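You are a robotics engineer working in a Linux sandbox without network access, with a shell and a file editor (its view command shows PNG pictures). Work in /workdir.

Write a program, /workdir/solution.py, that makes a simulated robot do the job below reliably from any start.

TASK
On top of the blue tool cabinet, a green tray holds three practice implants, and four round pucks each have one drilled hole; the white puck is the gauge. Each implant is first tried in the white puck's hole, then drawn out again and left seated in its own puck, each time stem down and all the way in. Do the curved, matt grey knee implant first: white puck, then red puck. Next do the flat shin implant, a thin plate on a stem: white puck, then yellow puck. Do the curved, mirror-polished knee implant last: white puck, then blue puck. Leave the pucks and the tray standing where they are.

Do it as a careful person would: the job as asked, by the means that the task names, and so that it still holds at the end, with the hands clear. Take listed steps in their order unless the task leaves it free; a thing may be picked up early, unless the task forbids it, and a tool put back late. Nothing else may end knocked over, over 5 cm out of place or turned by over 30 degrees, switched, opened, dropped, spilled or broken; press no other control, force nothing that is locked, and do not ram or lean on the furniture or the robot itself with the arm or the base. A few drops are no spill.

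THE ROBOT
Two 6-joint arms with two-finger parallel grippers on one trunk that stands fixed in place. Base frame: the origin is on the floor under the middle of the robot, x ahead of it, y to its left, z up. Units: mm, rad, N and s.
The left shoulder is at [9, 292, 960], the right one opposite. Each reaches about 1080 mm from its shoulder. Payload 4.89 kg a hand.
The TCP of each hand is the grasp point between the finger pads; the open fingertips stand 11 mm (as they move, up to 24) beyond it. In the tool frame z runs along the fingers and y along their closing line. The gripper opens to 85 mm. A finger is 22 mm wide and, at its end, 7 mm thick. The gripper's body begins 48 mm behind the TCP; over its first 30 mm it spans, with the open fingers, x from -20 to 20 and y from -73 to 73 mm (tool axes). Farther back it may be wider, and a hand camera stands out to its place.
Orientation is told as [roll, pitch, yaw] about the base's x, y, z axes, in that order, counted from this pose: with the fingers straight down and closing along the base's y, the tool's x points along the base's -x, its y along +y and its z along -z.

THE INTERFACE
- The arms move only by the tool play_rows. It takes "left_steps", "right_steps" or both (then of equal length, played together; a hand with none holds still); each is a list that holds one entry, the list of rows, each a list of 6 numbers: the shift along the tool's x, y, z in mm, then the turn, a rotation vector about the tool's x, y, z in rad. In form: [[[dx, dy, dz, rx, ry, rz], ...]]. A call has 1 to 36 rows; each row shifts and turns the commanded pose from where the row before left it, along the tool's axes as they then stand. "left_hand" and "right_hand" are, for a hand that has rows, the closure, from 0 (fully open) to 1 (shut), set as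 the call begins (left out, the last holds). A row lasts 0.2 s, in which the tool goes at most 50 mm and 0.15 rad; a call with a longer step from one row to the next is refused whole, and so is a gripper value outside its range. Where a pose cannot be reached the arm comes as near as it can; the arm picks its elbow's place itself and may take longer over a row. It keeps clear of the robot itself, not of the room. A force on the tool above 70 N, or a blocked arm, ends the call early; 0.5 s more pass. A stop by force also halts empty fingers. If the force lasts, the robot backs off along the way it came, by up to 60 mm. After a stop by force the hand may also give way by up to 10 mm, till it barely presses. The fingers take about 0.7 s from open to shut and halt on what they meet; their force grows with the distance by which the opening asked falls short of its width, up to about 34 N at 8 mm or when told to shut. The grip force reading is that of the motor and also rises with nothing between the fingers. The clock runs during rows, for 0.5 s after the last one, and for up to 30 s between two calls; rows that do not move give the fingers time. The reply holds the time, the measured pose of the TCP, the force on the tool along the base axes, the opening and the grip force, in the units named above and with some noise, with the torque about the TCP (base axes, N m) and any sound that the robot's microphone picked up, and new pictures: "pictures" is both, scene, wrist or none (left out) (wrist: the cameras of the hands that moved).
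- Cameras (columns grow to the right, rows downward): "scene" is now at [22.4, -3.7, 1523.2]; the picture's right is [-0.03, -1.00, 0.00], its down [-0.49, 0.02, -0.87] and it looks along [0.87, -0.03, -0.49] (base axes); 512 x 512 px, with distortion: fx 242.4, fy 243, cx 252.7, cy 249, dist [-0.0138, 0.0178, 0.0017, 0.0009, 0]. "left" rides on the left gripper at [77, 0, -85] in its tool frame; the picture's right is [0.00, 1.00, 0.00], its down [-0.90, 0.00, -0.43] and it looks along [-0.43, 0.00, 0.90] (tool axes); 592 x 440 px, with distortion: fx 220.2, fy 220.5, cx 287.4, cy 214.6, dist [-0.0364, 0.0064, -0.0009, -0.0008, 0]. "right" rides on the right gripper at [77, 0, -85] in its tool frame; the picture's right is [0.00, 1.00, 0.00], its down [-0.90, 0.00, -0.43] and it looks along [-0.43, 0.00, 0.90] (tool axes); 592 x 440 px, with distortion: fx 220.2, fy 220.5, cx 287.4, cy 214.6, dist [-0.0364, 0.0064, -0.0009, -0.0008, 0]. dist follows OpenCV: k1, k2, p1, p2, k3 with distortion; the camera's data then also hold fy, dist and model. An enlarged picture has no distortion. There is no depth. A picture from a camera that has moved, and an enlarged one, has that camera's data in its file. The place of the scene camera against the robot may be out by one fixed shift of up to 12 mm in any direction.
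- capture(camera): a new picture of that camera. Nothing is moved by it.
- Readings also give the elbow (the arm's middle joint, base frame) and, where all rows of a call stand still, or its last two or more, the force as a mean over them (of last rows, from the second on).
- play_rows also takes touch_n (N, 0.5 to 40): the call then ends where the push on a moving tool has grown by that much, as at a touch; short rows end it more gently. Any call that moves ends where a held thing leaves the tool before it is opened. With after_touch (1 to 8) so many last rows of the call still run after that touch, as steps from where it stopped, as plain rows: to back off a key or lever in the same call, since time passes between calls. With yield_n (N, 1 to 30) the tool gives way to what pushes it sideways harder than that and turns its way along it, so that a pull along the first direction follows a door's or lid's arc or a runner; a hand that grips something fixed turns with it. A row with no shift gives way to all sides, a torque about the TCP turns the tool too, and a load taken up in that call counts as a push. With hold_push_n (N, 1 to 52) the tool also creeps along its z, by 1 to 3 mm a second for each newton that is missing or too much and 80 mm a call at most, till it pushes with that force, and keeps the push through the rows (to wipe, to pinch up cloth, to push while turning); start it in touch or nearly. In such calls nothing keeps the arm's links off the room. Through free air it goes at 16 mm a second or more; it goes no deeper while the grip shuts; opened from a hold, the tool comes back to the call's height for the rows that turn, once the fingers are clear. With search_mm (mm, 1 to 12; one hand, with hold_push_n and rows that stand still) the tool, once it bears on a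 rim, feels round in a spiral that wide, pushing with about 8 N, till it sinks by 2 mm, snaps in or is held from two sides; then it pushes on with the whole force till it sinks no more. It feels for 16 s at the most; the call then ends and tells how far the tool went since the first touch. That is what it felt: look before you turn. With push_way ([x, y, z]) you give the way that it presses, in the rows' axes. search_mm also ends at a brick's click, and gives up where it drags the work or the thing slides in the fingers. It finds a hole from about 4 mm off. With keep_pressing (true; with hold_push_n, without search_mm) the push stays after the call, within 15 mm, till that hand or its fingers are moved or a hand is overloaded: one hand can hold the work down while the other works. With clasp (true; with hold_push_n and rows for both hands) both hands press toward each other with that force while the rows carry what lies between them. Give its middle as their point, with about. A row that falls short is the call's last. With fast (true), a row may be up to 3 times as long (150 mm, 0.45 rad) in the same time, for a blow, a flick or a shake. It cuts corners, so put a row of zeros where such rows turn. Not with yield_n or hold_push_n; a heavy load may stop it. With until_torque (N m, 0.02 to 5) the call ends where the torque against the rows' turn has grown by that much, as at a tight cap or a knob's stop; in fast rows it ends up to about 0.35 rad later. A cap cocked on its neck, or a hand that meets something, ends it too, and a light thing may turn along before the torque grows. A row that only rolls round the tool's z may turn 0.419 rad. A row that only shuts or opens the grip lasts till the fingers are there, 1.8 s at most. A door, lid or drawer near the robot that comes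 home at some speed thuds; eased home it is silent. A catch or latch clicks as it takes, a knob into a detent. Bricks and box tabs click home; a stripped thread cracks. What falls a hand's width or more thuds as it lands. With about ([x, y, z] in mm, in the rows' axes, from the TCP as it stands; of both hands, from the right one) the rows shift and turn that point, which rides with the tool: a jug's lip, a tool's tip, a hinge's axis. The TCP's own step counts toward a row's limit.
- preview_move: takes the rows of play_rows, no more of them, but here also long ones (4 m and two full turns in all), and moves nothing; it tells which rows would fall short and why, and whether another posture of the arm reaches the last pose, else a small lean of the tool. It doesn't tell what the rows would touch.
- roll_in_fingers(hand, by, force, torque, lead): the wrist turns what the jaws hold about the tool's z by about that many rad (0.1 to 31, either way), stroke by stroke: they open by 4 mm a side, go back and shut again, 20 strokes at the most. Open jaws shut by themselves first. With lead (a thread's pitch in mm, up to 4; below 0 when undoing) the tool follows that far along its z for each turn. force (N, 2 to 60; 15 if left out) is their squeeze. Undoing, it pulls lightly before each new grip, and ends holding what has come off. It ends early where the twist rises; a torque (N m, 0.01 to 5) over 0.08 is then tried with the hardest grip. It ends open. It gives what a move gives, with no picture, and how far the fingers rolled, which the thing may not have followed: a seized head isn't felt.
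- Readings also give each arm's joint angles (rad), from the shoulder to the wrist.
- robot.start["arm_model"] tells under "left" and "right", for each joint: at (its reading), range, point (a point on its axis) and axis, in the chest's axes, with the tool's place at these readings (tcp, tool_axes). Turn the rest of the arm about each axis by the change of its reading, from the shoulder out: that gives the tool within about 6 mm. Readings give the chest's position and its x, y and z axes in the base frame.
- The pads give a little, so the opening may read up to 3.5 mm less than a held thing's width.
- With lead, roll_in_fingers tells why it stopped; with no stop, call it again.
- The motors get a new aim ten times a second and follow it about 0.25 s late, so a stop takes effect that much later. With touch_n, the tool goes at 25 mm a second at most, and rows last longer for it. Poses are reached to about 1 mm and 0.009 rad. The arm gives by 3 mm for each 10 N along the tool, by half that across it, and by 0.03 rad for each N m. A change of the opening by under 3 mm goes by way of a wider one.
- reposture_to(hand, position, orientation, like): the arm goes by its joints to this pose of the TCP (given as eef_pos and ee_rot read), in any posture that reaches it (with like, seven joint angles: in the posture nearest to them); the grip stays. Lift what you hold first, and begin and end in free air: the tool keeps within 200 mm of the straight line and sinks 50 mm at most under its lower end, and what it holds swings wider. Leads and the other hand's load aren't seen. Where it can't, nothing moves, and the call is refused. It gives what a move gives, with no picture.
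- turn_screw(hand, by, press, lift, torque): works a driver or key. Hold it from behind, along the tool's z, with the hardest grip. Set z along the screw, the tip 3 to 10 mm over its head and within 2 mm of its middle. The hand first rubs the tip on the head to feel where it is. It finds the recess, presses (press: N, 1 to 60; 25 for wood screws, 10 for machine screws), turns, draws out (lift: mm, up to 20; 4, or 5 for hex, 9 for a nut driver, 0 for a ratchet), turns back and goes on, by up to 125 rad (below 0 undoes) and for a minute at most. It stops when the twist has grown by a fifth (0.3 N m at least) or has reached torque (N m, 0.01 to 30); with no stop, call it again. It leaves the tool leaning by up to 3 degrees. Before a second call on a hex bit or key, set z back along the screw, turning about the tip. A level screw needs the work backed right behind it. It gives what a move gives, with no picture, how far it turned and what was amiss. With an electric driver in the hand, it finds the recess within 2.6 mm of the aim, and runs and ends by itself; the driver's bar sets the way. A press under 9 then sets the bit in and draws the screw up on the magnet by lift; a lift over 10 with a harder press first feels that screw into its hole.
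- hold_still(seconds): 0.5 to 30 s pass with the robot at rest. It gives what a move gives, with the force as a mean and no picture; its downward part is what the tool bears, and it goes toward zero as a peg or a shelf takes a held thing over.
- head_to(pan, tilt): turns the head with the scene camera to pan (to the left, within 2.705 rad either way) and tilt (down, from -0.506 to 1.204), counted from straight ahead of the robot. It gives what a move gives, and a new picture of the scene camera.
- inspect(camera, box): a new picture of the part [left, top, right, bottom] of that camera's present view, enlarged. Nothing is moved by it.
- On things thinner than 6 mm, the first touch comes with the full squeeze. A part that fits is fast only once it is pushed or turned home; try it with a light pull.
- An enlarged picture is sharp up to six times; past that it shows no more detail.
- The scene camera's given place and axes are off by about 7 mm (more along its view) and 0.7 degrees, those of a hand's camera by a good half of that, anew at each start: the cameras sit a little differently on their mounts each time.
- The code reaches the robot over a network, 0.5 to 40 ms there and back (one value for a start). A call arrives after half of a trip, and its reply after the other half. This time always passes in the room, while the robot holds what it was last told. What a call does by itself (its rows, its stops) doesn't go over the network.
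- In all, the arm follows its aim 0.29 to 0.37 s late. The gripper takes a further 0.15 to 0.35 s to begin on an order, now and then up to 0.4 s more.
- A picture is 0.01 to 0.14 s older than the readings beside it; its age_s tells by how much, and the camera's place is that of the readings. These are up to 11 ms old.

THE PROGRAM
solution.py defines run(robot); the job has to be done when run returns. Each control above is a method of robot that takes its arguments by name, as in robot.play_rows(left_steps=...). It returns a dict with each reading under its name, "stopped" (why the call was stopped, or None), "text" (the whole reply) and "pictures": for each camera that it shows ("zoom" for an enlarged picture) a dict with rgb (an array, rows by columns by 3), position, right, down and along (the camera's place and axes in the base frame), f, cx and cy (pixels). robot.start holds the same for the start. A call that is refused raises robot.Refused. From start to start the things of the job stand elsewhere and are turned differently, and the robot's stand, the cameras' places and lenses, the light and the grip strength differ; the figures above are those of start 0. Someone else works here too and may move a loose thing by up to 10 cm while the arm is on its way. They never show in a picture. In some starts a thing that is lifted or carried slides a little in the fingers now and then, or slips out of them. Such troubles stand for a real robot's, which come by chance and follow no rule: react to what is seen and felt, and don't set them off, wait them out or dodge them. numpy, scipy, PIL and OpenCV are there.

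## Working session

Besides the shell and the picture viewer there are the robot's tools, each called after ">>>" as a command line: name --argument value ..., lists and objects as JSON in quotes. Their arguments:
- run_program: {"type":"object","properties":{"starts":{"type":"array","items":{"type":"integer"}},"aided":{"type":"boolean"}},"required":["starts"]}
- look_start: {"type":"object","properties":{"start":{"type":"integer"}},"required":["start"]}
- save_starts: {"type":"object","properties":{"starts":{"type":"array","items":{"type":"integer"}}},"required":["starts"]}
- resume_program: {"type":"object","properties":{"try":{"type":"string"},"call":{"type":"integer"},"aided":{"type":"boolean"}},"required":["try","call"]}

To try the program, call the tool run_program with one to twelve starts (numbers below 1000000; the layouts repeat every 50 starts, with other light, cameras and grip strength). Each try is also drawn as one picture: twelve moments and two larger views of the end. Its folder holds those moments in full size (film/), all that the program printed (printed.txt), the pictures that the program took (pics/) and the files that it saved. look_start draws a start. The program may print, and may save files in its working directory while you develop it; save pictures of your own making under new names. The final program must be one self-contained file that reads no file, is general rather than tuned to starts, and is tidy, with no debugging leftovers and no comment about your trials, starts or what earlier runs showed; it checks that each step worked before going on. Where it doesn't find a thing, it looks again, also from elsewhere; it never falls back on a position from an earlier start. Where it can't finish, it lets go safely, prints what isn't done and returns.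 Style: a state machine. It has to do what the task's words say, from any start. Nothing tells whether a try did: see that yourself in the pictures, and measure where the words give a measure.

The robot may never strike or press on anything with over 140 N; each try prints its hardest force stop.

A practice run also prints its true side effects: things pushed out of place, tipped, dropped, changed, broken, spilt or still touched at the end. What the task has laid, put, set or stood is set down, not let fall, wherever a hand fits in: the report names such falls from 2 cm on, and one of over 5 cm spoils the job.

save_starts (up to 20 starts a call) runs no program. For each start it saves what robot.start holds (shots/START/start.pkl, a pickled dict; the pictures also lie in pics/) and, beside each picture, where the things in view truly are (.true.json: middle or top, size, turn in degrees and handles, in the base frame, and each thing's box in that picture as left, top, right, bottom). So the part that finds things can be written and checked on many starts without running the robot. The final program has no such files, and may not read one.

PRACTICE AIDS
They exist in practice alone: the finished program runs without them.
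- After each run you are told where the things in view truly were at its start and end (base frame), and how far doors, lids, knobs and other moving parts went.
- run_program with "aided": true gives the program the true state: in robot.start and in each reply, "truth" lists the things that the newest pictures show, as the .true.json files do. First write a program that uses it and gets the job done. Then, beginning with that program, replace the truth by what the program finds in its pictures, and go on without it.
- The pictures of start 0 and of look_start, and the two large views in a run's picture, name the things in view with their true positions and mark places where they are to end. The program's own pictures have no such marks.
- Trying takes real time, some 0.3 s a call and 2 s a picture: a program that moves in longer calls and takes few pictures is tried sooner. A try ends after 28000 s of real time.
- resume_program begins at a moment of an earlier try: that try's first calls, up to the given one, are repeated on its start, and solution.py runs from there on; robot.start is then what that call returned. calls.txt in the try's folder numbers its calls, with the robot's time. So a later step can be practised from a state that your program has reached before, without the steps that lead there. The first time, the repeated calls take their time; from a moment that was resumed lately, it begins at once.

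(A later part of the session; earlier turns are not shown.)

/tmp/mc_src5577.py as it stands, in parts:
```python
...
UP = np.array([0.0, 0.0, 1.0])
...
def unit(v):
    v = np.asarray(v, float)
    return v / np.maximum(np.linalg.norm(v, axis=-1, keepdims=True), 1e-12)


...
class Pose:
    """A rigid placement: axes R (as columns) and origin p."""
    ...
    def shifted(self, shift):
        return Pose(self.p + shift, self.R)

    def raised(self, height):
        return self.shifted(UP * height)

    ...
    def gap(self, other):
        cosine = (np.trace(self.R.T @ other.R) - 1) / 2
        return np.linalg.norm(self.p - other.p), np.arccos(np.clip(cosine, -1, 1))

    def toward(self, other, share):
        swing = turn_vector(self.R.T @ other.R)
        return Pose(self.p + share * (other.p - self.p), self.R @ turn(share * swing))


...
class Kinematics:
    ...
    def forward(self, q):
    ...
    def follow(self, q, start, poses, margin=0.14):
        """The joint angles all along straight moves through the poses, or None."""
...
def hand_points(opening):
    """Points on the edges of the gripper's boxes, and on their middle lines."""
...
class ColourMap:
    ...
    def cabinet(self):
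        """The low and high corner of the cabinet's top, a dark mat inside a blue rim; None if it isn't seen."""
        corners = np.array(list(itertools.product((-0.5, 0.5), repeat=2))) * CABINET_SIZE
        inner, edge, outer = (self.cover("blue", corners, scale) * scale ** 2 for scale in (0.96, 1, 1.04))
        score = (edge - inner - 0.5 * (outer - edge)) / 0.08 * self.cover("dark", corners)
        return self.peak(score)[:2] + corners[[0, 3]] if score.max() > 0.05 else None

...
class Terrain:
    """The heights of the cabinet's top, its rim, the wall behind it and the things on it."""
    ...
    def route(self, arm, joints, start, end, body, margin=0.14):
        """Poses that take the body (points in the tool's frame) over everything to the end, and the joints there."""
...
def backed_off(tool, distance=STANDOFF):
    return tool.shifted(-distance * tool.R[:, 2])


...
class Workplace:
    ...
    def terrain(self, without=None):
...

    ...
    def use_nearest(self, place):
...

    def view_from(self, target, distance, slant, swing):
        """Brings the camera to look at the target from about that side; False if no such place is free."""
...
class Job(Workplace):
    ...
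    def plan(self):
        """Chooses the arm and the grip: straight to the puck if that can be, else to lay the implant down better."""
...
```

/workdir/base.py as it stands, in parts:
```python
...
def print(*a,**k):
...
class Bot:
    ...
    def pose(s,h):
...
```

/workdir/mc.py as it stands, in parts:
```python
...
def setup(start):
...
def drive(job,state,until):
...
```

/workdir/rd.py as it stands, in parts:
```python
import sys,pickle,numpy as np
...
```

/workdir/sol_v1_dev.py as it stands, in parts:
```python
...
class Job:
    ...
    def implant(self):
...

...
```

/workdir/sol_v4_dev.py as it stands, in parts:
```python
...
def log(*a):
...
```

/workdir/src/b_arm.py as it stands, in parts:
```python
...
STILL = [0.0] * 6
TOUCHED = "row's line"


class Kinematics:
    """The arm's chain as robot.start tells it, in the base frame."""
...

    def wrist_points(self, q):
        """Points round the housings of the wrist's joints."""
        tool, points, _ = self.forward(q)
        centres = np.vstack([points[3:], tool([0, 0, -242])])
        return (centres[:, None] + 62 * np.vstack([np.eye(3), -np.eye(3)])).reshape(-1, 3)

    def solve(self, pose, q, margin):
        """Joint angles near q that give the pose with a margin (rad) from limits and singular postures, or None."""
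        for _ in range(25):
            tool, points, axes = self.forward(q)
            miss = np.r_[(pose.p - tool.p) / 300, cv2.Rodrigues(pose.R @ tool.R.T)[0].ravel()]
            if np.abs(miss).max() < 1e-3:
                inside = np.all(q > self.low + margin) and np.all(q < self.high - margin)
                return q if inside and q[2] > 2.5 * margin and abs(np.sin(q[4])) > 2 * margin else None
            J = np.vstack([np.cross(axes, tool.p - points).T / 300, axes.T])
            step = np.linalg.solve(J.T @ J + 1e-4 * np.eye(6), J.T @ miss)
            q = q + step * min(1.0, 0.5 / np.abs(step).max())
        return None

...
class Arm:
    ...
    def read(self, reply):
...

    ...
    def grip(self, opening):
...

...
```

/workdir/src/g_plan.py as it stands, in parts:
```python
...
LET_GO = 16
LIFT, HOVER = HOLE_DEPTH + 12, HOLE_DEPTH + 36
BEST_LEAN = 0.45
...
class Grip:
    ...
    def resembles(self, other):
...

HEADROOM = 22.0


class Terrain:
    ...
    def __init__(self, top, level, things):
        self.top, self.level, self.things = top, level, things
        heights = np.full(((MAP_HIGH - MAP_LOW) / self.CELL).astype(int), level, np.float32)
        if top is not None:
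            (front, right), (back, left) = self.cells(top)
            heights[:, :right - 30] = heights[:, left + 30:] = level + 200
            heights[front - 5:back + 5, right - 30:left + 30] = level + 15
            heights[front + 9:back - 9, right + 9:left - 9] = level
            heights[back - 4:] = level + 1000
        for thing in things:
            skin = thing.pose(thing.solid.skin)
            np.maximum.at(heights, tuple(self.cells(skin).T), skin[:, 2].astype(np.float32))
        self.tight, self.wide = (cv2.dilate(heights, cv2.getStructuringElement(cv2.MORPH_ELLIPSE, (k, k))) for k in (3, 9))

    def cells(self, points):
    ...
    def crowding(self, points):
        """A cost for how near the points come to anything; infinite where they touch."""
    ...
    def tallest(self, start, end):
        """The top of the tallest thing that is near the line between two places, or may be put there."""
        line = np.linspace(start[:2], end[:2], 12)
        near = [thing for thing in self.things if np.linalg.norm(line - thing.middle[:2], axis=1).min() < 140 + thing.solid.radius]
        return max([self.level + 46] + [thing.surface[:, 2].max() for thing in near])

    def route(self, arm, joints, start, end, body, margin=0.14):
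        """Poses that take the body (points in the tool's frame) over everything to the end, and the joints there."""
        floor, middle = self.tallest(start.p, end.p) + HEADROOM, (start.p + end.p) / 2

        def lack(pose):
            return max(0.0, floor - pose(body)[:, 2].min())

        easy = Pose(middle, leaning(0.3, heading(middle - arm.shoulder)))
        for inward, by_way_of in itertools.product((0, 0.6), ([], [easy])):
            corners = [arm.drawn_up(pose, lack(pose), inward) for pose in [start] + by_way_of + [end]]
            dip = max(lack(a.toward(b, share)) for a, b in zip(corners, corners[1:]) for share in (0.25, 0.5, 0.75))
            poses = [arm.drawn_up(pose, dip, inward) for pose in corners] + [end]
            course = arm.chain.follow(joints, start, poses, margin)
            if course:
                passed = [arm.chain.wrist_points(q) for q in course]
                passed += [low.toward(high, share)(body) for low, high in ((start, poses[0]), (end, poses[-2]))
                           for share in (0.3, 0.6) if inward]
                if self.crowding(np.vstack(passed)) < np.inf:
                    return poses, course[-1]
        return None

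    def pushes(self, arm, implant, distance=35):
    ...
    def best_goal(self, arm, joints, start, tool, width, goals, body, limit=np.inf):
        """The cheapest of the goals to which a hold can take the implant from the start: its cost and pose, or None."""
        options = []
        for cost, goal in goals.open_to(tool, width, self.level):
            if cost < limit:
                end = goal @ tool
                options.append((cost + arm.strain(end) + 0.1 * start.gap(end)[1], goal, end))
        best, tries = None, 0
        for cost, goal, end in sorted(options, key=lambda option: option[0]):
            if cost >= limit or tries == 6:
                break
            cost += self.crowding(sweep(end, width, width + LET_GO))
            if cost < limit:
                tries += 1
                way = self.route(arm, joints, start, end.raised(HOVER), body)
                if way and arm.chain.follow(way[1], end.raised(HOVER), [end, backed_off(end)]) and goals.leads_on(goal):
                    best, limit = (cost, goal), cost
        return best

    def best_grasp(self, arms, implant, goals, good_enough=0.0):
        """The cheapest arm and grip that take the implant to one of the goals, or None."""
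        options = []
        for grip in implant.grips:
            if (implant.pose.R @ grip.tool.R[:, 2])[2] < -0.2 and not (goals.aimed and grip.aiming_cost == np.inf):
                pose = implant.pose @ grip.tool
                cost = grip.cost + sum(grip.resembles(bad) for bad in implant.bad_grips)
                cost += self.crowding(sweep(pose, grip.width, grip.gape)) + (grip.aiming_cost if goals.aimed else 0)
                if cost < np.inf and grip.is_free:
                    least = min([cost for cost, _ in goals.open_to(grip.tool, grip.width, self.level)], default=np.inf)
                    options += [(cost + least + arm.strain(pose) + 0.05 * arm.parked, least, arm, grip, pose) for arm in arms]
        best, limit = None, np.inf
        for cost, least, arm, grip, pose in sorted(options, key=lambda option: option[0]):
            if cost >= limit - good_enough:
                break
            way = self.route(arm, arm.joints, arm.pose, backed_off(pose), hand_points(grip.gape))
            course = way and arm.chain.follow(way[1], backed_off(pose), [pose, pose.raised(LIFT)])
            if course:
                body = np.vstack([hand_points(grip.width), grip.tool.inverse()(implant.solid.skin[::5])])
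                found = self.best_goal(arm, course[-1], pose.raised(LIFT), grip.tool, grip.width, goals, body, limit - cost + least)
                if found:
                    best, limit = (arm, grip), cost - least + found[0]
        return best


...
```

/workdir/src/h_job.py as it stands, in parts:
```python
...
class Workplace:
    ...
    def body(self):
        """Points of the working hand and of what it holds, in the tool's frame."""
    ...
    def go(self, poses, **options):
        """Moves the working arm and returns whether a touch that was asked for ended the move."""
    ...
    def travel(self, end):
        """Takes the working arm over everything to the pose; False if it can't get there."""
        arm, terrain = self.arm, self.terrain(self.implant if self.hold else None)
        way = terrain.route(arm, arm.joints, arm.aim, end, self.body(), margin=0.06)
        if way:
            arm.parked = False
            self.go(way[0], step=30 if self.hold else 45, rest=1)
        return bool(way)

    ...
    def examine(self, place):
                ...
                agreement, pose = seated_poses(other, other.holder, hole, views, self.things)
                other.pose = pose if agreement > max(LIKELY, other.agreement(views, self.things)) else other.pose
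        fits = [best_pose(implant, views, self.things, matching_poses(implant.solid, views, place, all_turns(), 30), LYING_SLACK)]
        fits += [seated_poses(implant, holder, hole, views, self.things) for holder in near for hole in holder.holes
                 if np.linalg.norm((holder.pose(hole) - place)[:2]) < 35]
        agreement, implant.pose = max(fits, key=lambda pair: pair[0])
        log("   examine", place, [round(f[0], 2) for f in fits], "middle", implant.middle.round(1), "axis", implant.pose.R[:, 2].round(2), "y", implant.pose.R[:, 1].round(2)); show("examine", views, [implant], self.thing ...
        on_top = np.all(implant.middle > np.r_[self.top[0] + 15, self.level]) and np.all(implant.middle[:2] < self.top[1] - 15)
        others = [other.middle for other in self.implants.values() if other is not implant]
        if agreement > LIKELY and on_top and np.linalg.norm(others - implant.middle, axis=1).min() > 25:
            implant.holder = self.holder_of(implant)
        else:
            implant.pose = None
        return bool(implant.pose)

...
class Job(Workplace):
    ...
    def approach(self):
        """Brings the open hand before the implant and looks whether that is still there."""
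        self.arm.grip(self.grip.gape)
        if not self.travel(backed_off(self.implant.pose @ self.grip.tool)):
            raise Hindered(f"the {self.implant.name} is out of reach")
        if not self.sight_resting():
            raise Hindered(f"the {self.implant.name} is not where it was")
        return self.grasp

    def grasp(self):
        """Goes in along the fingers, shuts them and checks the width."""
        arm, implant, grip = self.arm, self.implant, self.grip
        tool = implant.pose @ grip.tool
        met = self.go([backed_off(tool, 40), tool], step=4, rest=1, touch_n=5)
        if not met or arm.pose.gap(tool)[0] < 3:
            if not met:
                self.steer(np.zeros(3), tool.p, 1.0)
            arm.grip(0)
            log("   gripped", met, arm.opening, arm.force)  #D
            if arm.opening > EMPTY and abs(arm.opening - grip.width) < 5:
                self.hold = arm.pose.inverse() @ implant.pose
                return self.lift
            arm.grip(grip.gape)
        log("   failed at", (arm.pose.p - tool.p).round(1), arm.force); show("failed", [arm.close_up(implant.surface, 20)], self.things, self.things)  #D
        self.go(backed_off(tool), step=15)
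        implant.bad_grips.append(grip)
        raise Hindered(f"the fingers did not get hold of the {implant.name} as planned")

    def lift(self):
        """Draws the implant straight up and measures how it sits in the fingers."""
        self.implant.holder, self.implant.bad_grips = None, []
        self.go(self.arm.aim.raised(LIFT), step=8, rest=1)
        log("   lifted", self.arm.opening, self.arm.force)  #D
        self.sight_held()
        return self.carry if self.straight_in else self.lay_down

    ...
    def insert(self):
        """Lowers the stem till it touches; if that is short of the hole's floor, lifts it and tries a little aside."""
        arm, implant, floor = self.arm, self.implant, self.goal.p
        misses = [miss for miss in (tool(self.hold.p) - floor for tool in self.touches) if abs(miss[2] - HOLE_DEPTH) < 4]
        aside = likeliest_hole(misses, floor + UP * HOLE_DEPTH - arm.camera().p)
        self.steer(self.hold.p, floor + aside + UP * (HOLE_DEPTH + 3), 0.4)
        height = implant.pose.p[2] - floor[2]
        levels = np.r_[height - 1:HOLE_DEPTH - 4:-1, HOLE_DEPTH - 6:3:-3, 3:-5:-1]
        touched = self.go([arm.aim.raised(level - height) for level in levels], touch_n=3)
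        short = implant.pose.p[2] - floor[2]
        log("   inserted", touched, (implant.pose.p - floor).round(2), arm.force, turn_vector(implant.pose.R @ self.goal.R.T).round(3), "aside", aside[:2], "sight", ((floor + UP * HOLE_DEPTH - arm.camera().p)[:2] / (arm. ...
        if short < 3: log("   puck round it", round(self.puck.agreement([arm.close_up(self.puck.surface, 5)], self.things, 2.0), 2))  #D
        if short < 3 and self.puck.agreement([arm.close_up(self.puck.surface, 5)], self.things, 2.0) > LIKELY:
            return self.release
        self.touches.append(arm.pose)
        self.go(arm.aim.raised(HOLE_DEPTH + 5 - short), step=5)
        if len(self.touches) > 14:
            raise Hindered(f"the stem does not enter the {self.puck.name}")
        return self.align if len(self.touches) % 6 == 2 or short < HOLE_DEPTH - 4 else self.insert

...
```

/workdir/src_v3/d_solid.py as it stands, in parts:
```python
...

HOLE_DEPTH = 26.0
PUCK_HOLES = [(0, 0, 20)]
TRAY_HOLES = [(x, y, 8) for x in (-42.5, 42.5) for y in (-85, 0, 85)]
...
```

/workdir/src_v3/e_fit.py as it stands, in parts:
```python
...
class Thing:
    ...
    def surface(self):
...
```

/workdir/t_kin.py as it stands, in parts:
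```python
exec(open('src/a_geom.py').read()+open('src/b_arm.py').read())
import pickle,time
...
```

```bash
cd /workdir && ls runs/019_start113 | grep -v '^v\|^case' ; ls runs/019_start105 | grep -v '^v\|^case'; sed -n 218,224p runs/019_start113/calls.txt | cut -c1-400; echo; sed -n 58,63p runs/019_start105/calls.txt | cut -c1-300; grep '^!!\|FALL\|^   plan\|nudge\|gripped\|lay at\|^   examine' runs/019_start105/log.txt | head -75 | cut -c1-170 | sed 's/; the commanded pose is now the measured one//; s/stopped in row//'
```

```text
calls.txt
film
film.png
log.txt
pics
printed.txt
solution.py
calls.txt
film
film.png
log.txt
pics
printed.txt
solution.py
218 556.1 s inspect
219 560.9 s play_rows
220 560.9 s inspect
221 575.8 s play_rows
222 580.9 s play_rows
223 582.2 s play_rows
224 586.3 s play_rows

58 179.0 s play_rows
59 179.0 s inspect
60 183.1 s play_rows
61 184.8 s play_rows
62 186.4 s play_rows
63 189.3 s play_rows
   plan right direct [ 0.6  0.  71.3] [ 0.43  0.   -0.9 ] 60 84 0.0 way [ 0.44 -0.   -0.9 ]
   gripped False 59.8 [0.03 0.06 0.34]
!! carry test drop   [call 46 t 121 cpu 44]
   examine [820.    156.    978.093] [0.69] middle [829.4 153.7 998.8] axis [ 0.09  0.31 -0.95] y [-0.96  0.28 -0.  ] <49> <50> <51>
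   FALL 30 matt from [767. 116. 988.] d 72 [62. 37.] own [73.  1.] az -0.95 yz -0.00
   plan left lay down [1.4 5.2 9.9] [-0.22 -0.83  0.5 ] 12 36 1.0 way [ 0.91  0.13 -0.4 ]
!! grasp  2 (left hand): the arm was blocked (forearm on something outside)   [call 61 t 185 cpu 92]
   examine [646.    171.    969.093] [0.35, 0.12] middle [624.8 187.6 950.9] axis [ 0.32 -0.51  0.8 ] y [ 0.94  0.27 -0.2 ] <63> <64> <65>
   examine [820.    156.    981.093] [0.68] middle [829.5 153.7 998.7] axis [ 0.09  0.31 -0.95] y [-0.96  0.28 -0.  ] <72> <73> <74>
   plan left lay down [1.4 5.2 9.9] [-0.22 -0.83  0.5 ] 12 36 1.0 way [ 0.91  0.13 -0.4 ]
!! grasp  2 (left hand): the arm was blocked (forearm on something outside)   [call 84 t 258 cpu 129]
   examine [820.    156.    981.093] [0.69] middle [829.5 153.8 998.8] axis [ 0.09  0.31 -0.95] y [-0.96  0.28 -0.  ] <87> <88> <89>
   plan left lay down [-1.1  4.   8.4] [ 0.17 -0.65  0.74] 12 36 1.0 way [ 0.65 -0.11 -0.75]
   gripped False 11.7 [ 0.06  0.17 -0.11]
   lay at [770.9 189.9 990. ] [-0.38 -0.92  0.  ] [0. 0. 1.]
   examine [772.     99.    969.093] [0.68] middle [765.9  98.8 998.7] axis [-0.32  0.06 -0.94] y [-0.2  -0.98  0.  ] <101> <102> <103>
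   plan left lay down [-1.4 -5.2  9.9] [0.22 0.83 0.5 ] 12 36 1.0 way [-0.12 -0.83 -0.55]
   gripped False 11.0 [ 0.15 -0.31 -0.1 ]
   lay at [756.  113.1 989.7] [0. 1. 0.] [ 0.  0. -1.]
   examine [ 751.     171.    1005.093] [0.73] middle [757.1 154.  991. ] axis [-0.  1. -0.] y [-0. -0. -1.] <112> <113> <114>
   plan left direct [  0.  -14.9  50. ] [-0.    0.68 -0.73] 57 81 1.0 way [-0.   -0.73 -0.68]
   gripped False 56.7 [-0.1   0.19 -0.1 ]
   plan right direct [-0.9  0.  71.6] [-0.68 -0.   -0.73] 60 84 0.0 way [ 0.12  0.67 -0.73]
   gripped False 60.0 [-0.1  -0.05  0.18]
!! carry test drop   [call 172 t 504 cpu 224]
   examine [577.    114.    969.093] [0.65] middle [573.  115.4 998.8] axis [ 0.33  0.02 -0.94] y [-0.05  1.    0.  ] <132> <133> <134>
   FALL 110 matt from [ 682.   85. 1070.] d 112 [-109.   30.] own [ 79. -81.] az -0.94 yz 0.00
   plan left lay down [ 0.  -4.2  8.4] [0.   0.68 0.74] 12 36 1.0 way [ 0.21  0.69 -0.7 ]
   gripped False 12.2 [ 0.12  0.06 -0.06]
   lay at [756.  188.9 989.7] [-0. -1.  0.] [-0. -0. -1.]
   examine [757.    141.    996.093] [0.75] middle [756.3 149.7 990.8] axis [ 0. -1. -0.] y [-0.  0. -1.] <143> <144> <145>
   plan right direct [  0.  -14.8  50.1] [-0.    0.56 -0.83] 57 81 1.0 way [-0.    0.83 -0.56]
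   gripped False 56.7 [-0.06  0.08  0.01]
   plan right direct [  0.  -14.8  50.1] [-0.    0.56 -0.83] 57 81 1.0 way [ 0.53  0.19 -0.83]
   gripped False 56.8 [ 0.01 -0.02  0.42]
   plan left direct [ 0.9  0.  71.6] [ 0.68  0.   -0.73] 60 84 0.0 way [ 0.34 -0.59 -0.73]
   gripped False 59.9 [ 0.28 -0.04  0.09]
!! carry test drop   [call 268 t 728 cpu 300]
   examine [796.     60.    969.093] [0.67] middle [799.7  70.7 999.4] axis [ 0.07 -0.09 -0.99] y [0.79 0.61 0.  ] <171> <172> <173>
   FALL 60 matt from [ 740.  120. 1018.] d 77 [ 60. -49.] own [ 77. -12.] az -0.99 yz 0.00
   plan left lay down [ 1.1 -4.   8.4] [-0.17  0.65  0.74] 12 36 1.0 way [ 0.68  0.2  -0.71]
   gripped False 11.4 [ 0.19 -0.55  0.28]
   lay at [776.9 153.9 989.7] [-0.38 -0.92  0.  ] [-0. -0. -1.]
   examine [ 757.     108.    1002.093] [0.74] middle [763.2 116.8 990.9] axis [-0.4  -0.92 -0.  ] y [-0.  0. -1.] <183> <184> <185>
   plan left direct [  0.  -14.9  50. ] [-0.    0.68 -0.73] 57 81 1.0 way [ 0.29  0.67 -0.68]
   gripped False 56.7 [-0.01 -0.06  0.09]
   plan left direct [ 0.6  0.  71.3] [ 0.43  0.   -0.9 ] 60 84 0.0 way [ 0.44  0.01 -0.9 ]
   gripped False 59.9 [-0.04 -0.15  0.09]
!! carry test drop   [call 332 t 891 cpu 357]
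   examine [916.    177.    984.093] [0.56] middle [922.6 181.  997.7] axis [ 0.18 -0.48 -0.86] y [ 0.94  0.35 -0.  ] <206> <207> <208>
   FALL 30 poli from [779. 186. 990.] d 143 [144.  -5.] own [142.  20.] az -0.86 yz -0.00
   plan left lay down [ -6.6 -11.4   7.8] [0.46 0.8  0.37] 12 36 1.4 way [ 0.68  0.48 -0.56]
   gripped False 12.1 [-0.2  -0.16  0.11]
   lay at [762.   79.1 989.7] [0. 1. 0.] [ 0.  0. -1.]
   examine [ 757.     138.    1008.093] [0.67] middle [760.3 118.1 990.8] axis [ 0.02  1.   -0.  ] y [-0. -0. -1.] <218> <219> <220>
   plan left direct [  0.  -15.1  49.9] [-0.    0.78 -0.62] 57 81 1.0 way [-0.01 -0.62 -0.78]
   gripped False 56.7 [ 0.2  -0.21  1.7 ]
   plan right direct [-1.1  0.  71.9] [-0.87 -0.   -0.5 ] 60 84 0.0 way [ 0.16  0.86 -0.49]
   gripped False 60.0 [0.07 0.09 0.32]
!! carry test drop   [call 401 t 1091 cpu 446]
   examine [574.     87.    999.093] [0.73] middle [557.8  98.6 990.3] axis [ 0.82 -0.57 -0.  ] y [0. 0. 1.] <239> <240> <241>
   FALL 110 poli from [ 734.   87. 1071.] d 176 [-176.   11.] own [ 127. -123.] az -0.00 yz 1.00
   plan left direct [ 0.  15.1 49.9] [ 0.   -0.78 -0.62] 57 81 1.0 way [-0.51  0.35 -0.78]
   gripped False 56.5 [ 0.03 -0.07  0.16]
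   plan right direct [15.8 40.9 68.7] [ 0.32 -0.76 -0.56] 10 28 2.7 way [ 0.76  0.32 -0.57]
   gripped False 10.5 [0.84 0.17 1.04]
!! lift the polished knee has left the fingers   [call 446 t 1210 cpu 493]
   examine [931.    279.    984.093] [0.63] middle [943.7 278.9 999. ] axis [-0.06 -0.32 -0.94] y [ 0.98 -0.18  0.  ] <254> <255> <256>
   plan left lay down [-0.9 -3.3  7.9] [0.14 0.54 0.83] 12 36 1.0 way [ 0.51 -0.23 -0.83]
   gripped False 11.8 [ 0.17 -0.22  0.12]
!! lift the polished knee has left the fingers   [call 464 t 1256 cpu 508]
   examine [577.    168.    990.093] [0.22] middle [571.6 168.7 959.9] axis [-0.73 -0.09  0.68] y [-0.2   0.98 -0.08] <266> <267> <268>
   examine [589.     54.    990.093] [0.16] middle [575.2  20.2 981.1] axis [ 0.03  0.99 -0.14] y [ 0.92 -0.08 -0.38] <272> <273> <274>
   examine [934.    285.    987.093] [0.63] middle [951.8 290.1 997.6] axis [-0.08 -0.52 -0.85] y [ 0.99 -0.15 -0.  ] <280> <281> <282>
   plan left lay down [-10. -10.  14.] [ 0.71  0.71 -0.07] 12 24 1.9 way [ 0.79  0.53 -0.31]
```

```bash
cd /workdir && ls runs/019_start105 | grep case | head -3; ls runs/019_start113 | grep case | sed -n 1,12p | tr '\n' ' '; ls runs/019_start105/pics | head -3; cat > t_case.py <<'E'
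import sys; sys.argv=sys.argv[:1]
from mc import *
np.set_printoptions(precision=2,suppress=True,linewidth=200)
def load(run,case,layout,middle,axis,y):
    c=pickle.load(open(f'runs/{run}/case{case:03d}.pkl','rb')); job=setup(layout); job.top,job.level=c['top'],c['level']
    for t in job.things:
        if c['things'][t.name]: t.pose=Pose(*c['things'][t.name])
    imp=job.implant=job.implants[c['name']]; z=unit(axis); y=unit(y-z*(z@y)); R=np.array([np.cross(y,z),y,z]).T
    imp.pose=Pose(middle-R@imp.solid.middle,R); imp.holder=None; job.steps=[(c['name'],c['puck'].split()[0])]; return job
def grip_like(imp,p,w): return min(imp.grips,key=lambda g:np.linalg.norm(g.tool.p-p)+20*np.linalg.norm(g.tool.R[:,2]-w))
if __name__=='__main__':
    import glob
    for run,case,lay,m,a,y in (('019_start105',48,5,[829.4,153.7,998.8],[0.09,0.31,-0.95],[-0.96,0.28,0]),('019_start105',279,5,[951.8,290.1,997.6],[-0.08,-0.52,-0.85],[0.99,-0.15,0]),('019_start113',123,13,[703.3,135.4,989.5],[-0.71,-0.7,0],[0,0,1])):
        job=load(run,case,lay,np.array(m),np.array(a),np.array(y,float)); job.use_nearest(job.implant.middle); job.view_from(job.implant.middle,230,.7,1.1); job.plan(); arm=job.arm; g=job.grip
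        tool=job.implant.pose@g.tool; print(run,arm.side,g.tool.p,tool.p,tool.R.T,'top',job.top.ravel())
        way=job.terrain().route(arm,arm.joints,arm.aim,backed_off(tool),hand_points(g.gape)); q=arm.chain.follow(way[1],backed_off(tool),[tool])[-1]
        print('q',q,arm.chain.low,arm.chain.high); print(arm.chain.forward(q)[1]); print('course',np.array(arm.chain.follow(arm.joints,arm.aim,way[0]))[::3])
E
timeout 500 python t_case.py
```

```text
case042.pkl
case056.pkl
case065.pkl
case039.pkl case053.pkl case073.pkl case087.pkl case1001.pkl case1012.pkl case1023.pkl case103.pkl case1034.pkl case1045.pkl case1056.pkl case1067.pkl 000_left.json
000_left.png
000_right.jsonTraceback (most recent call last):
  File "/workdir/t_case.py", line 14, in <module>
    job=load(run,case,lay,np.array(m),np.array(a),np.array(y,float)); job.use_nearest(job.implant.middle); job.view_from(job.implant.middle,230,.7,1.1); job.plan(); arm=job.arm; g=job.grip
  File "/workdir/t_case.py", line 5, in load
    c=pickle.load(open(f'runs/{run}/case{case:03d}.pkl','rb')); job=setup(layout); job.top,job.level=c['top'],c['level']
                  ~~~~^^^^^^^^^^^^^^^^^^^^^^^^^^^^^^^^^^^^^^^
FileNotFoundError: [Errno 2] No such file or directory: 'runs/019_start105/case048.pkl'
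```

```bash
cd /workdir && ls runs/019_start105 | grep 'case2[0-9][0-9].pkl' | tr '\n' ' '; ls runs/019_start113 | grep 'case1[0-9][0-9].pkl' | tr '\n' ' '; sed -i "s/105',48,/105',42,/; s/105',279,/105',276,/; s/113',123,/113',120,/" t_case.py; timeout 500 python t_case.py
```

```text
case217.pkl case235.pkl case253.pkl case262.pkl case268.pkl case279.pkl case286.pkl case293.pkl case103.pkl case120.pkl case131.pkl case142.pkl case153.pkl case164.pkl case175.pkl case186.pkl case197.pkl 019_start105 left [1.38 5.15 9.88] [ 821.49  144.94 1025.83] [[-0.43  0.28 -0.86]
 [ 0.01  0.95  0.31]
 [ 0.9   0.13 -0.41]] top [ 529. -337.  985.  343.]
q [ 0.3   0.68  1.6   3.4   1.97 -0.16] [-2.97 -1.66  0.03 -1.15 -2.97 -3.05] [2.97 1.95 2.86 4.76 2.97 3.05]
[[  59.73  420.02  960.1 ]
 [  19.52  288.03  960.1 ]
 [ 313.49  335.34 1290.43]
 [ 597.38  248.85 1034.35]
 [ 560.34  127.31 1034.35]
 [ 692.97  127.08 1083.55]]
course [[0.29 0.69 0.77 1.59 1.79 1.04]
 [0.36 0.46 1.53 2.83 2.08 0.2 ]]Traceback (most recent call last):
  File "/workdir/t_case.py", line 14, in <module>
    job=load(run,case,lay,np.array(m),np.array(a),np.array(y,float)); job.use_nearest(job.implant.middle); job.view_from(job.implant.middle,230,.7,1.1); job.plan(); arm=job.arm; g=job.grip
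  File "/workdir/t_case.py", line 5, in load
    c=pickle.load(open(f'runs/{run}/case{case:03d}.pkl','rb')); job=setup(layout); job.top,job.level=c['top'],c['level']
                  ~~~~^^^^^^^^^^^^^^^^^^^^^^^^^^^^^^^^^^^^^^^
FileNotFoundError: [Errno 2] No such file or directory: 'runs/019_start105/case276.pkl'
```

```bash
cd /workdir && sed -i "s/105',276,/105',279,/" t_case.py; timeout 500 python t_case.py | tail -n +13; python - <<'E'
import json,glob
for f in sorted(glob.glob('/workdir/runs/019_start113/pics/*.json'))[:400]:
    n=int(f.split('/')[-1].split('_')[0])
    if 0: print(f)
print(len(glob.glob('/workdir/runs/019_start113/pics/*')), sorted(glob.glob('/workdir/runs/019_start113/pics/*'))[-3:])
E
grep -m3 -B3 -A3 'fell short' runs/019_start113/printed.txt | head -20
```

```text
019_start105 left [-9.99 -9.99 22.88] [ 941.93  291.51 1016.49] [[ 0.14  0.56  0.82]
 [ 0.61 -0.7   0.37]
 [ 0.78  0.45 -0.44]] top [ 529. -337.  985.  343.]
q [ 0.14  0.88  1.21  3.1   2.16 -2.39] [-2.97 -1.66  0.03 -1.15 -2.97 -3.05] [2.97 1.95 2.86 4.76 2.97 3.05]
[[  59.73  420.02  960.1 ]
 [  39.88  283.47  960.1 ]
 [ 382.18  366.01 1231.77]
 [ 719.19  317.02 1037.68]
 [ 700.9   191.29 1037.68]
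 [ 831.09  228.27 1078.83]]
course [[ 0.21  0.9   0.51  1.65  2.08  1.1 ]
 [ 0.27  0.9   0.64  1.77  2.39  0.18]
 [ 0.27  0.8   1.04  2.53  2.5  -1.13]
 [ 0.19  0.7   1.3   3.    2.2  -2.35]]
019_start113 left [ 0.   14.6  50.24] [ 695.21  127.44 1004.1 ] [[ 0.31  0.31  0.9 ]
 [ 0.7  -0.71  0.  ]
 [ 0.64  0.63 -0.43]] top [ 478. -352.  934.  328.]
q [ 0.54  0.61  1.63  2.71  2.63 -2.1 ] [-2.97 -1.66  0.03 -1.15 -2.97 -3.05] [2.97 1.95 2.86 4.76 2.97 3.05]
[[  60.    419.9   959.9 ]
 [ -11.18  301.7   959.9 ]
 [ 266.12  287.62 1307.35]
 [ 529.37  129.14 1063.84]
 [ 463.8    20.35 1063.82]
 [ 604.17   37.67 1065.92]]
course [[ 0.37  0.37  1.24  1.74  1.79  1.03]
 [ 0.47  0.59  0.91  1.29  2.09  0.32]
 [ 0.58  0.59  1.06  1.35  2.48 -0.48]
 [ 0.62  0.47  1.54  2.34  2.66 -1.94]]
3290 ['/workdir/runs/019_start113/pics/997_zoom.png', '/workdir/runs/019_start113/pics/999_zoom.json', '/workdir/runs/019_start113/pics/999_zoom.png']
carry: test drop
The matt knee is seated in the red puck.
carry: test drop
approach: the arm fell short
approach: the arm fell short
approach: the arm fell short
approach: the arm fell short
approach: the arm fell short
approach: the arm fell short
```

```bash
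cd /workdir && rm -rf runs/019_start105/pics runs/019_start113/pics; find runs/019_start105 runs/019_start113 -name 'v[0-9][0-9][0-9][0-9]_*' -delete -o -name 'case[0-9][0-9][0-9][0-9].pkl' -delete; cat > t_q5.py <<'E'
import glob,pickle,numpy as np
np.set_printoptions(precision=2,suppress=True,linewidth=200)
Q=[]
for f in sorted(glob.glob('runs/01[3-9]_*/rec.pkl')):
    for n,k,r in pickle.load(open(f,'rb'))[1]:
        if n=='play_rows' and not isinstance(r,str):
            s='left' if 'left_steps' in k else 'right'; q=np.array(r[s+'_joint angles'])[[0,1,3,4,5,6]]; Q.append(q)
            st=r['stopped'] or ''
            if 'short' in r['text'] or 'blocked' in st or 'itself' in r['text']: print(f[5:17],s,q,st[:60],'|',r['text'][:150].replace('\n',' '))
Q=np.array(Q); print(len(Q)); print(np.percentile(Q,[0,0.2,1,50,99,99.8,100],axis=0)); print(Q[Q[:,4]>2.4][:,3:][::6])
E
python t_q5.py | cut -c1-250 | tail -50; grep -c 'fell short' runs/01[3-8]*/log.txt | grep -v ':0'
```

```text
5694
[[-0.72 -0.55  0.08  0.45  0.59 -2.87]
 [-0.71 -0.5   0.27  0.8   0.61 -2.51]
 [-0.7  -0.5   0.51  0.95  0.88 -1.67]
 [ 0.29  0.36  1.45  2.18  1.57 -0.18]
 [ 0.76  0.82  2.21  3.26  2.29  1.35]
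 [ 0.84  0.97  2.37  3.51  2.46  1.59]
 [ 0.94  1.09  2.46  3.65  2.67  2.08]]
[[ 1.01  2.42 -0.15]
 [ 2.69  2.45  0.72]
 [ 1.57  2.67 -1.31]
 [ 1.88  2.46 -0.67]
 [ 2.25  2.48 -1.52]
 [ 1.77  2.4  -0.92]]
runs/015_start17/log.txt:2
```

```bash
cd /workdir && grep -B4 -m1 'fell short' runs/015_start17/log.txt | cut -c1-200; c=$(grep -m1 '^!!.*fell short' runs/015_start17/log.txt | sed 's/.*call \([0-9]*\).*/\1/'); python rd.py runs/015_start17 $((c-2)) $c 300 | cut -c1-400
```

```text
   resting 0.76 [596.79 134.03 978.62] moved [ 0.06  0.53 -0.86] [-0.011  0.017 -0.002] <152>
== plan [('polished knee', 'white')] right   [call 303 t 678 cpu 198]
   plan left direct [ 0.6  0.  71.3] [ 0.43  0.   -0.9 ] 60 84 0.0 way [ 0.36  0.21 -0.91]
== approach [('polished knee', 'blue')] left   [call 304 t 685 cpu 200]
   stopped: the arm fell short [ 0.75 -0.73  0.17]
304 play_rows {'left_steps': 1, 'left_hand': 0.0117647058823529} 686.0 
     left [ 330.5  471.6 1282.3] [-0.  0. -0.] [-0.7  -0.5   0.    1.56  1.06  1.57 -0.7 ] 85.4
time: 686.0
left_eef_pos: [330.5, 471.6, 1282.3]
left_ee_rot: [-0.004, 0.0, -0.003]
left_ft_force: [0.3, -0.5, 0.0]
left_mean force: [0.02, 0.08, 0.2]
left_moment: [0.01, 0.04, 0.03]
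left_gripper_width: 85.4
left_finger_force: 0.1
left_joint angles: [-0.702, -0.496, 0.0, 1.559, 1.061, 1.567, -0.705]
305 play_rows {'left_steps': 14} 689.5 
     left [ 576.7  122.4 1095.8] [-0.01 -0.43  0.52] [0.43 0.13 0.   1.67 2.07 1.92 0.91] 85.4
time: 689.5
left_eef_pos: [576.7, 122.4, 1095.8]
left_ee_rot: [-0.007, -0.43, 0.523]
left_ft_force: [-0.4, -0.6, 0.3]
left_mean force: [0.75, -0.73, 0.17]
left_moment: [0.04, -0.03, 0.03]
left_gripper_width: 85.4
left_finger_force: 0.1
left_joint angles: [0.435, 0.134, 0.0, 1.672, 2.068, 1.915, 0.91
```

```bash
cd /workdir && cp -r src src_v4 && grep -n 'bad_grips\|HEADROOM\|HOVER\|LIFT\|wrist_points\|chain.follow' src/*.py | cut -c1-150 && sed -n 1,30p src/e_fit.py && python - <<'E'
import re
def sub(f,a,b,n=1):
    s=open(f).read(); assert s.count(a)>=1,(f,a); assert n==0 or s.count(a)==n,(f,a,s.count(a)); open(f,'w').write(s.replace(a,b))
B,G,H='src/b_arm.py','src/g_plan.py','src/h_job.py'
sub(B,'''    def wrist_points(self, q):
        """Points round the housings of the wrist's joints."""
        tool, points, _ = self.forward(q)
        centres = np.vstack([points[3:], tool([0, 0, -242])])
        return (centres[:, None] + 62 * np.vstack([np.eye(3), -np.eye(3)])).reshape(-1, 3)
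''','''    def wrist_points(self, q, radius):
        """Points round the forearm's end and the wrist's housings."""
        tool, points, _ = self.forward(q)
        corners = np.vstack([0.3 * points[2] + 0.7 * points[3], points[3:], tool([0, 0, -242])])
        return (np.linspace(corners[:-1], corners[1:], 5)[..., None, :] + radius * BALL).reshape(-1, 3)
''')
sub(B,'''TOUCHED = "row's line"
''','''TOUCHED = "row's line"
WRIST_FOLD = 2.65
BALL = unit([way for way in itertools.product(range(-2, 3), repeat=3) if way[2] <= 0 and np.abs(way).max() == 2])
''')
sub(B,'''                return q if inside and q[2] > 2.5 * margin and abs(np.sin(q[4])) > 2 * margin else None''',
'''                return q if inside and q[2] > 2.5 * margin and 2 * margin < abs(q[4]) < WRIST_FOLD - margin else None''')
sub(G,"LIFT, HOVER = HOLE_DEPTH + 12, HOLE_DEPTH + 36","LIFT, HOVER = HOLE_DEPTH + 12, HOLE_DEPTH + 19")
sub(G,"HEADROOM = 22.0\n","HEADROOM = 17.0\n")
sub(G,'''        self.tight, self.wide = (cv2.dilate(heights, cv2.getStructuringElement(cv2.MORPH_ELLIPSE, (k, k))) for k in (3, 9))
''','''        self.tight, self.wide = self.padded(heights, 2), self.padded(heights, 8)

    def padded(self, heights, radius):
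        size = 2 * int(radius / self.CELL) + 1
        return cv2.dilate(heights, cv2.getStructuringElement(cv2.MORPH_ELLIPSE, (size, size)))
''')
sub(G,'''        return max([self.level + 46] + [thing.surface[:, 2].max() for thing in near])
''','''        return max([self.level + PUCK_HEIGHT] + [thing.surface[:, 2].max() for thing in near])

    def course(self, arm, joints, start, poses, margin=0.14):
        """The joint angles along straight moves through the poses; None if the arm can't follow or its wrist would touch."""
        course = arm.chain.follow(joints, start, poses, margin)
        free = course and all(self.crowding(arm.chain.wrist_points(q, 48 + 100 * margin)) < np.inf for q in course)
        return course if free else None
''')
sub(G,'''            course = arm.chain.follow(joints, start, poses, margin)
            if course:
                passed = [arm.chain.wrist_points(q) for q in course]
                passed += [low.toward(high, share)(body) for low, high in ((start, poses[0]), (end, poses[-2]))
                           for share in (0.3, 0.6) if inward]
                if self.crowding(np.vstack(passed)) < np.inf:
                    return poses, course[-1]
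        return None
''','''            slopes = (low.toward(high, share) for low, high in ((start, poses[0]), (end, poses[-2])) for share in (0.3, 0.6))
            course = self.course(arm, joints, start, poses, margin)
            if course and (not inward or all(self.crowding(pose(body)) < np.inf for pose in slopes)):
                return poses, course[-1]
        return None

    def low_route(self, arm, joints, start, end, body, margin):
        """Like route, but close over things and away from the edges, so that what may fall stays on the cabinet."""
        floor = np.maximum(self.padded(self.wide, 12), self.level + PUCK_HEIGHT) + HEADROOM
        (far, angle), aside, options = start.gap(end), unit(np.cross(UP, end.p - start.p)), []
        for bow in np.linspace(-0.3, 0.3, 7) * far:
            shares = np.linspace(0, 1, int(max(np.hypot(far, 2.3 * bow) / 20, angle / 0.1)) + 2)
            poses = [start.toward(end, share).shifted(bow * np.sin(np.pi * share) * aside) for share in shares]
            passed = np.array([pose(body) for pose in poses])
            lacks = np.array([np.max(floor[tuple(self.cells(points).T)] - points[:, 2]) for points in passed])
            index = np.arange(len(poses))
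            rises = np.max(lacks - 16 * np.abs(index - index[:, None]), 1).clip(0)
            margins = np.array([np.abs(self.top - pose.p[:2]).min() for pose in poses]).clip(30, 200)
            risk = np.sum((passed[..., 2].min(1) + rises - self.level) ** 2 / margins)
            if rises.max() < 120:
                options.append((risk, [pose.raised(rise) for pose, rise in zip(poses, rises)] + [end]))
        for _, poses in sorted(options, key=lambda option: option[0]):
            course = self.course(arm, joints, start, poses, margin)
            if course:
                return poses, course[-1]
        return self.route(arm, joints, start, end, body, margin)
''')
sub(G,"if way and arm.chain.follow(way[1], end.raised(HOVER), [end, backed_off(end)])","if way and self.course(arm, way[1], end.raised(HOVER), [end, backed_off(end)])")
sub(G,"course = way and arm.chain.follow(way[1], backed_off(pose)","course = way and self.course(arm, way[1], backed_off(pose)")
sub(G,"sum(grip.resembles(bad) for bad in implant.bad_grips)","sum(map(grip.resembles, implant.tried_grips))")
sub('src/d_solid.py',"HOLE_DEPTH = 26.0\n","HOLE_DEPTH, PUCK_HEIGHT = 26.0, 46.0\n")
sub('src/e_fit.py',"bad_grips","tried_grips",0)
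sub(H,'''        way = terrain.route(arm, arm.joints, arm.aim, end, self.body(), margin=0.06)
''','''        way = (terrain.low_route if self.hold else terrain.route)(arm, arm.joints, arm.aim, end, self.body(), 0.06)
''')
sub(H,'''        self.arm.grip(self.grip.gape)
        if not self.travel(backed''','''        self.implant.tried_grips.append(self.grip)
        self.arm.grip(self.grip.gape)
        if not self.travel(backed''')
sub(H,"        implant.bad_grips.append(grip)\n","")
sub(H,"self.implant.bad_grips = None","self.implant.tried_grips = None")
sub(H,"if other is not implant]\n        if agreement","if other.pose and other is not implant]\n        if agreement")
sub(H,'''        touched = self.go([arm.aim.raised(level - height) for level in levels], touch_n=3)
''','''        self.go([arm.aim.raised(level - height) for level in levels], touch_n=3)
''')
sub(H,'log("   inserted", touched, ','log("   inserted", ')
E
./build.sh && (timeout 550 python mc.py nominal)
```

```text
src/b_arm.py:32:    def wrist_points(self, q):
src/e_fit.py:14:        self.pose, self.holder, self.bad_grips = pose, None, []
src/g_plan.py:8:LIFT, HOVER = HOLE_DEPTH + 12, HOLE_DEPTH + 36
src/g_plan.py:90:HEADROOM = 22.0
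src/g_plan.py:140:        floor, middle = self.tallest(start.p, end.p) + HEADROOM, (start.p + end.p) / 2
src/g_plan.py:150:            course = arm.chain.follow(joints, start, poses, margin)
src/g_plan.py:152:                passed = [arm.chain.wrist_points(q) for q in course]
src/g_plan.py:190:                way = self.route(arm, joints, start, end.raised(HOVER), body)
src/g_plan.py:191:                if way and arm.chain.follow(way[1], end.raised(HOVER), [end, backed_off(end)]) and goals.leads_on(goal):
src/g_plan.py:201:                cost = grip.cost + sum(grip.resembles(bad) for bad in implant.bad_grips)
src/g_plan.py:211:            course = way and arm.chain.follow(way[1], backed_off(pose), [pose, pose.raised(LIFT)])
src/g_plan.py:214:                found = self.best_goal(arm, course[-1], pose.raised(LIFT), grip.tool, grip.width, goals, body, limit - cost + least)
src/h_job.py:469:        implant.bad_grips.append(grip)
src/h_job.py:474:        self.implant.holder, self.implant.bad_grips = None, []
src/h_job.py:475:        self.go(self.arm.aim.raised(LIFT), step=8, rest=1)
src/h_job.py:496:        if not self.choose_goal(self.seats()) or not self.travel(self.tool_at(HOVER)):
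src/h_job.py:561:        if self.choose_goal(self.rests()) and self.travel(self.tool_at(HOVER)):


# ---------------------------------------------------------------- fitting shapes to pictures

MOUNT_SLACK = (4, 4, 4, 0.01, 0.01, 0.01)


class Thing:
    """A loose thing; an implant that stands in a hole knows its holder."""

    def __init__(self, name, solid, colour=None, holes=(), grips=(), rests=(), pose=None):
        self.name, self.solid, self.colour = name, solid, colour
        self.holes, self.grips, self.rests = holes, grips, rests
        self.pose, self.holder, self.bad_grips = pose, None, []

    @property
    def middle(self):
        return self.pose(self.solid.middle)

    @property
    def surface(self):
        return self.pose(self.solid.skin[::5])

    def hides(self, points, eye):
        to_own = self.pose.inverse()
        return self.solid.hides(to_own(points), to_own(eye))

    def edges(self, view, scene):
        """The edge samples that the view should show, as Solid.edges gives them but in the base frame."""
        points, across, length = self.solid.edges(self.pose.inverse()(view.pose.p))
1734 solution.py
0 0 ['l60', 'r60', 'r43', 'l43', 'l60', 'l60'] 0 0 21
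1 0 ['r60', 'r60', 'r43', 'r43', 'r60', 'r60'] 0 0 11
2 0 ['l60', 'r60', 'r43', 'l43', 'l60', 'l60'] 0 0 12
3 0 ['r60', 'r60', 'r43', 'r43', 'r60', 'r60'] 0 0 9
4 0 ['r60', 'r60', 'r43', 'r43', 'r60', 'r60'] 0 0 9
5 0 ['r60', 'r60', 'r43', 'r43', 'l60', 'l60'] 0 0 10
6 0 ['r60', 'r60', 'l43', 'l43', 'l60', 'l60'] 0 0 10
7 0 ['r60', 'r60', 'r43', 'r43', 'r60', 'l60'] 0 0 9
9 0 ['r60', 'r60', 'r43', 'r43', 'r60', 'l60'] 0 0 11
10 0 ['r60', 'r60', 'r43', 'r43', 'r60', 'l60'] 0 0 11
11 0 ['r60', 'r60', 'r43', 'r43', 'r60', 'l60'] 0 0 9
12 0 ['r60', 'r60', 'r43', 'r43', 'r60', 'l60'] 0 0 9
13 0 ['r60', 'r60', 'l43', 'l43', 'l60', 'l60'] 0 0 10
14 0 ['r60', 'r60', 'r43', 'r43', 'r60', 'l60'] 0 0 10
15 0 ['r60', 'r60', 'l43', 'l43', 'l60', 'l60'] 0 0 11
16 0 ['r60', 'r60', 'l43', 'l43', 'l60', 'l60'] 0 0 10
17 0 ['l60', 'r60', 'l43', 'l43', 'l60', 'l60'] 0 0 12
18 0 ['r60', 'r60', 'r43', 'r43', 'r60', 'l60'] 0 0 11
20 0 ['l60', 'r60', 'r43', 'r43', 'l60', 'l60'] 0 0 11
21 0 ['r60', 'r60', 'r43', 'r43', 'l60', 'l60'] 0 0 11
22 0 ['r60', 'r60', 'r43', 'r43', 'r60', 'l60'] 0 0 12
23 0 ['r60', 'r60', 'r43', 'r43', 'l60', 'l60'] 0 0 15
24 0 ['l60', 'r60', 'l43', 'l43', 'l60', 'l60'] 0 0 14
25 0 ['r60', 'r60', 'r43', 'r43', 'r60', 'l60'] 0 0 11
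26 0 ['r60', 'r60', 'r43', 'r43', 'r60', 'l60'] 0 0 15
27 0 ['r60', 'r60', 'r43', 'r43', 'r60', 'l60'] 0 0 15
28 0 ['r60', 'r60', 'r43', 'r43', 'r60', 'r60'] 0 0 15
29 0 ['r60', 'r60', 'r43', 'r43', 'r60', 'l60'] 0 0 15
```

```bash
cd /workdir && cat > t_low.py <<'E'
import sys; sys.argv=sys.argv[:1]
from mc import *
import mc,builtins
mc.print=lambda *a:None
ims=[]
for s in (0,4,9,13,18,23):
    job=setup(s); rec=[]; orig=Terrain.low_route
    def lr(self,arm,j,start,end,body,m):
        t=time.process_time(); w=orig(self,arm,j,start,end,body,m); rec.append((job.implant.name,np.array([p(job.hold.p) for p in [start]+w[0]]),time.process_time()-t)); return w
    Terrain.low_route=lr; T=job.terrain(); drive(job,job.plan,0); Terrain.low_route=orig
    im=cv2.applyColorMap(np.uint8(np.clip((T.tight-950)*2.3,0,255)),cv2.COLORMAP_BONE); im=cv2.resize(im,None,fx=1.6,fy=1.6)
    for n,P,t in rec:
        builtins.print(s,n[:4],len(P),'%.2fs'%t,' '.join('%d'%(z-960) for z in P[:,2]))
        for p in P: c=T.cells(p[None])[0]*1.6; cv2.circle(im,(int(c[1]),int(c[0])),2,{'m':(0,0,255),'s':(0,255,255),'p':(255,128,0)}[n[0]],-1)
    a,b=(T.cells(job.top)*1.6).astype(int); ims.append(cv2.resize(im[a[0]-10:b[0]+10,a[1]-10:b[1]+10][::-1,::-1],(560,385)))
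cv2.imwrite('pics/low.png',np.vstack([np.hstack(ims[:3]),np.hstack(ims[3:])]))
E
timeout 500 python t_low.py | head -18
```

```text
0 matt 26 0.16s 46 62 62 62 62 76 76 76 76 76 62 62 62 62 62 62 62 62 62 62 62 62 63 64 65 65
0 matt 4 0.15s 58 102 102 65
0 shin 20 0.12s 46 63 63 63 63 63 63 65 63 63 63 63 63 63 63 63 63 63 65 65
0 shin 4 0.09s 58 102 102 65
0 poli 14 0.10s 45 63 63 63 63 63 63 63 63 63 63 63 65 65
0 poli 13 0.09s 58 63 63 63 63 63 63 63 63 63 64 65 65
4 matt 22 0.16s 46 63 63 63 63 63 63 77 77 63 63 63 63 63 63 63 63 63 63 64 65 65
4 matt 21 0.14s 58 63 63 63 63 63 63 63 63 63 63 63 63 63 63 63 63 64 64 65 65
4 shin 18 0.12s 46 63 63 63 63 63 63 63 63 63 63 63 63 63 63 63 65 65
4 shin 12 0.07s 58 63 63 63 63 63 63 63 63 64 65 65
4 poli 14 0.10s 46 63 63 63 63 63 63 63 63 63 63 63 65 65
4 poli 11 0.07s 58 63 63 63 63 63 63 63 64 65 65
9 matt 27 0.14s 46 63 63 63 63 77 77 77 77 77 63 63 63 63 63 63 63 63 63 63 63 63 63 63 64 65 65
9 matt 4 0.13s 57 102 102 65
9 shin 21 0.13s 46 63 63 63 63 63 63 63 63 63 63 63 63 63 63 63 63 63 63 65 65
9 shin 19 0.11s 58 63 63 63 63 63 63 63 63 63 63 63 63 63 63 64 64 65 65
9 poli 17 0.09s 46 63 63 63 63 63 63 63 63 63 63 63 63 63 63 65 65
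9 poli 15 0.11s 57 63 63 63 63 63 63 63 63 63 63 63 64 65 65
```

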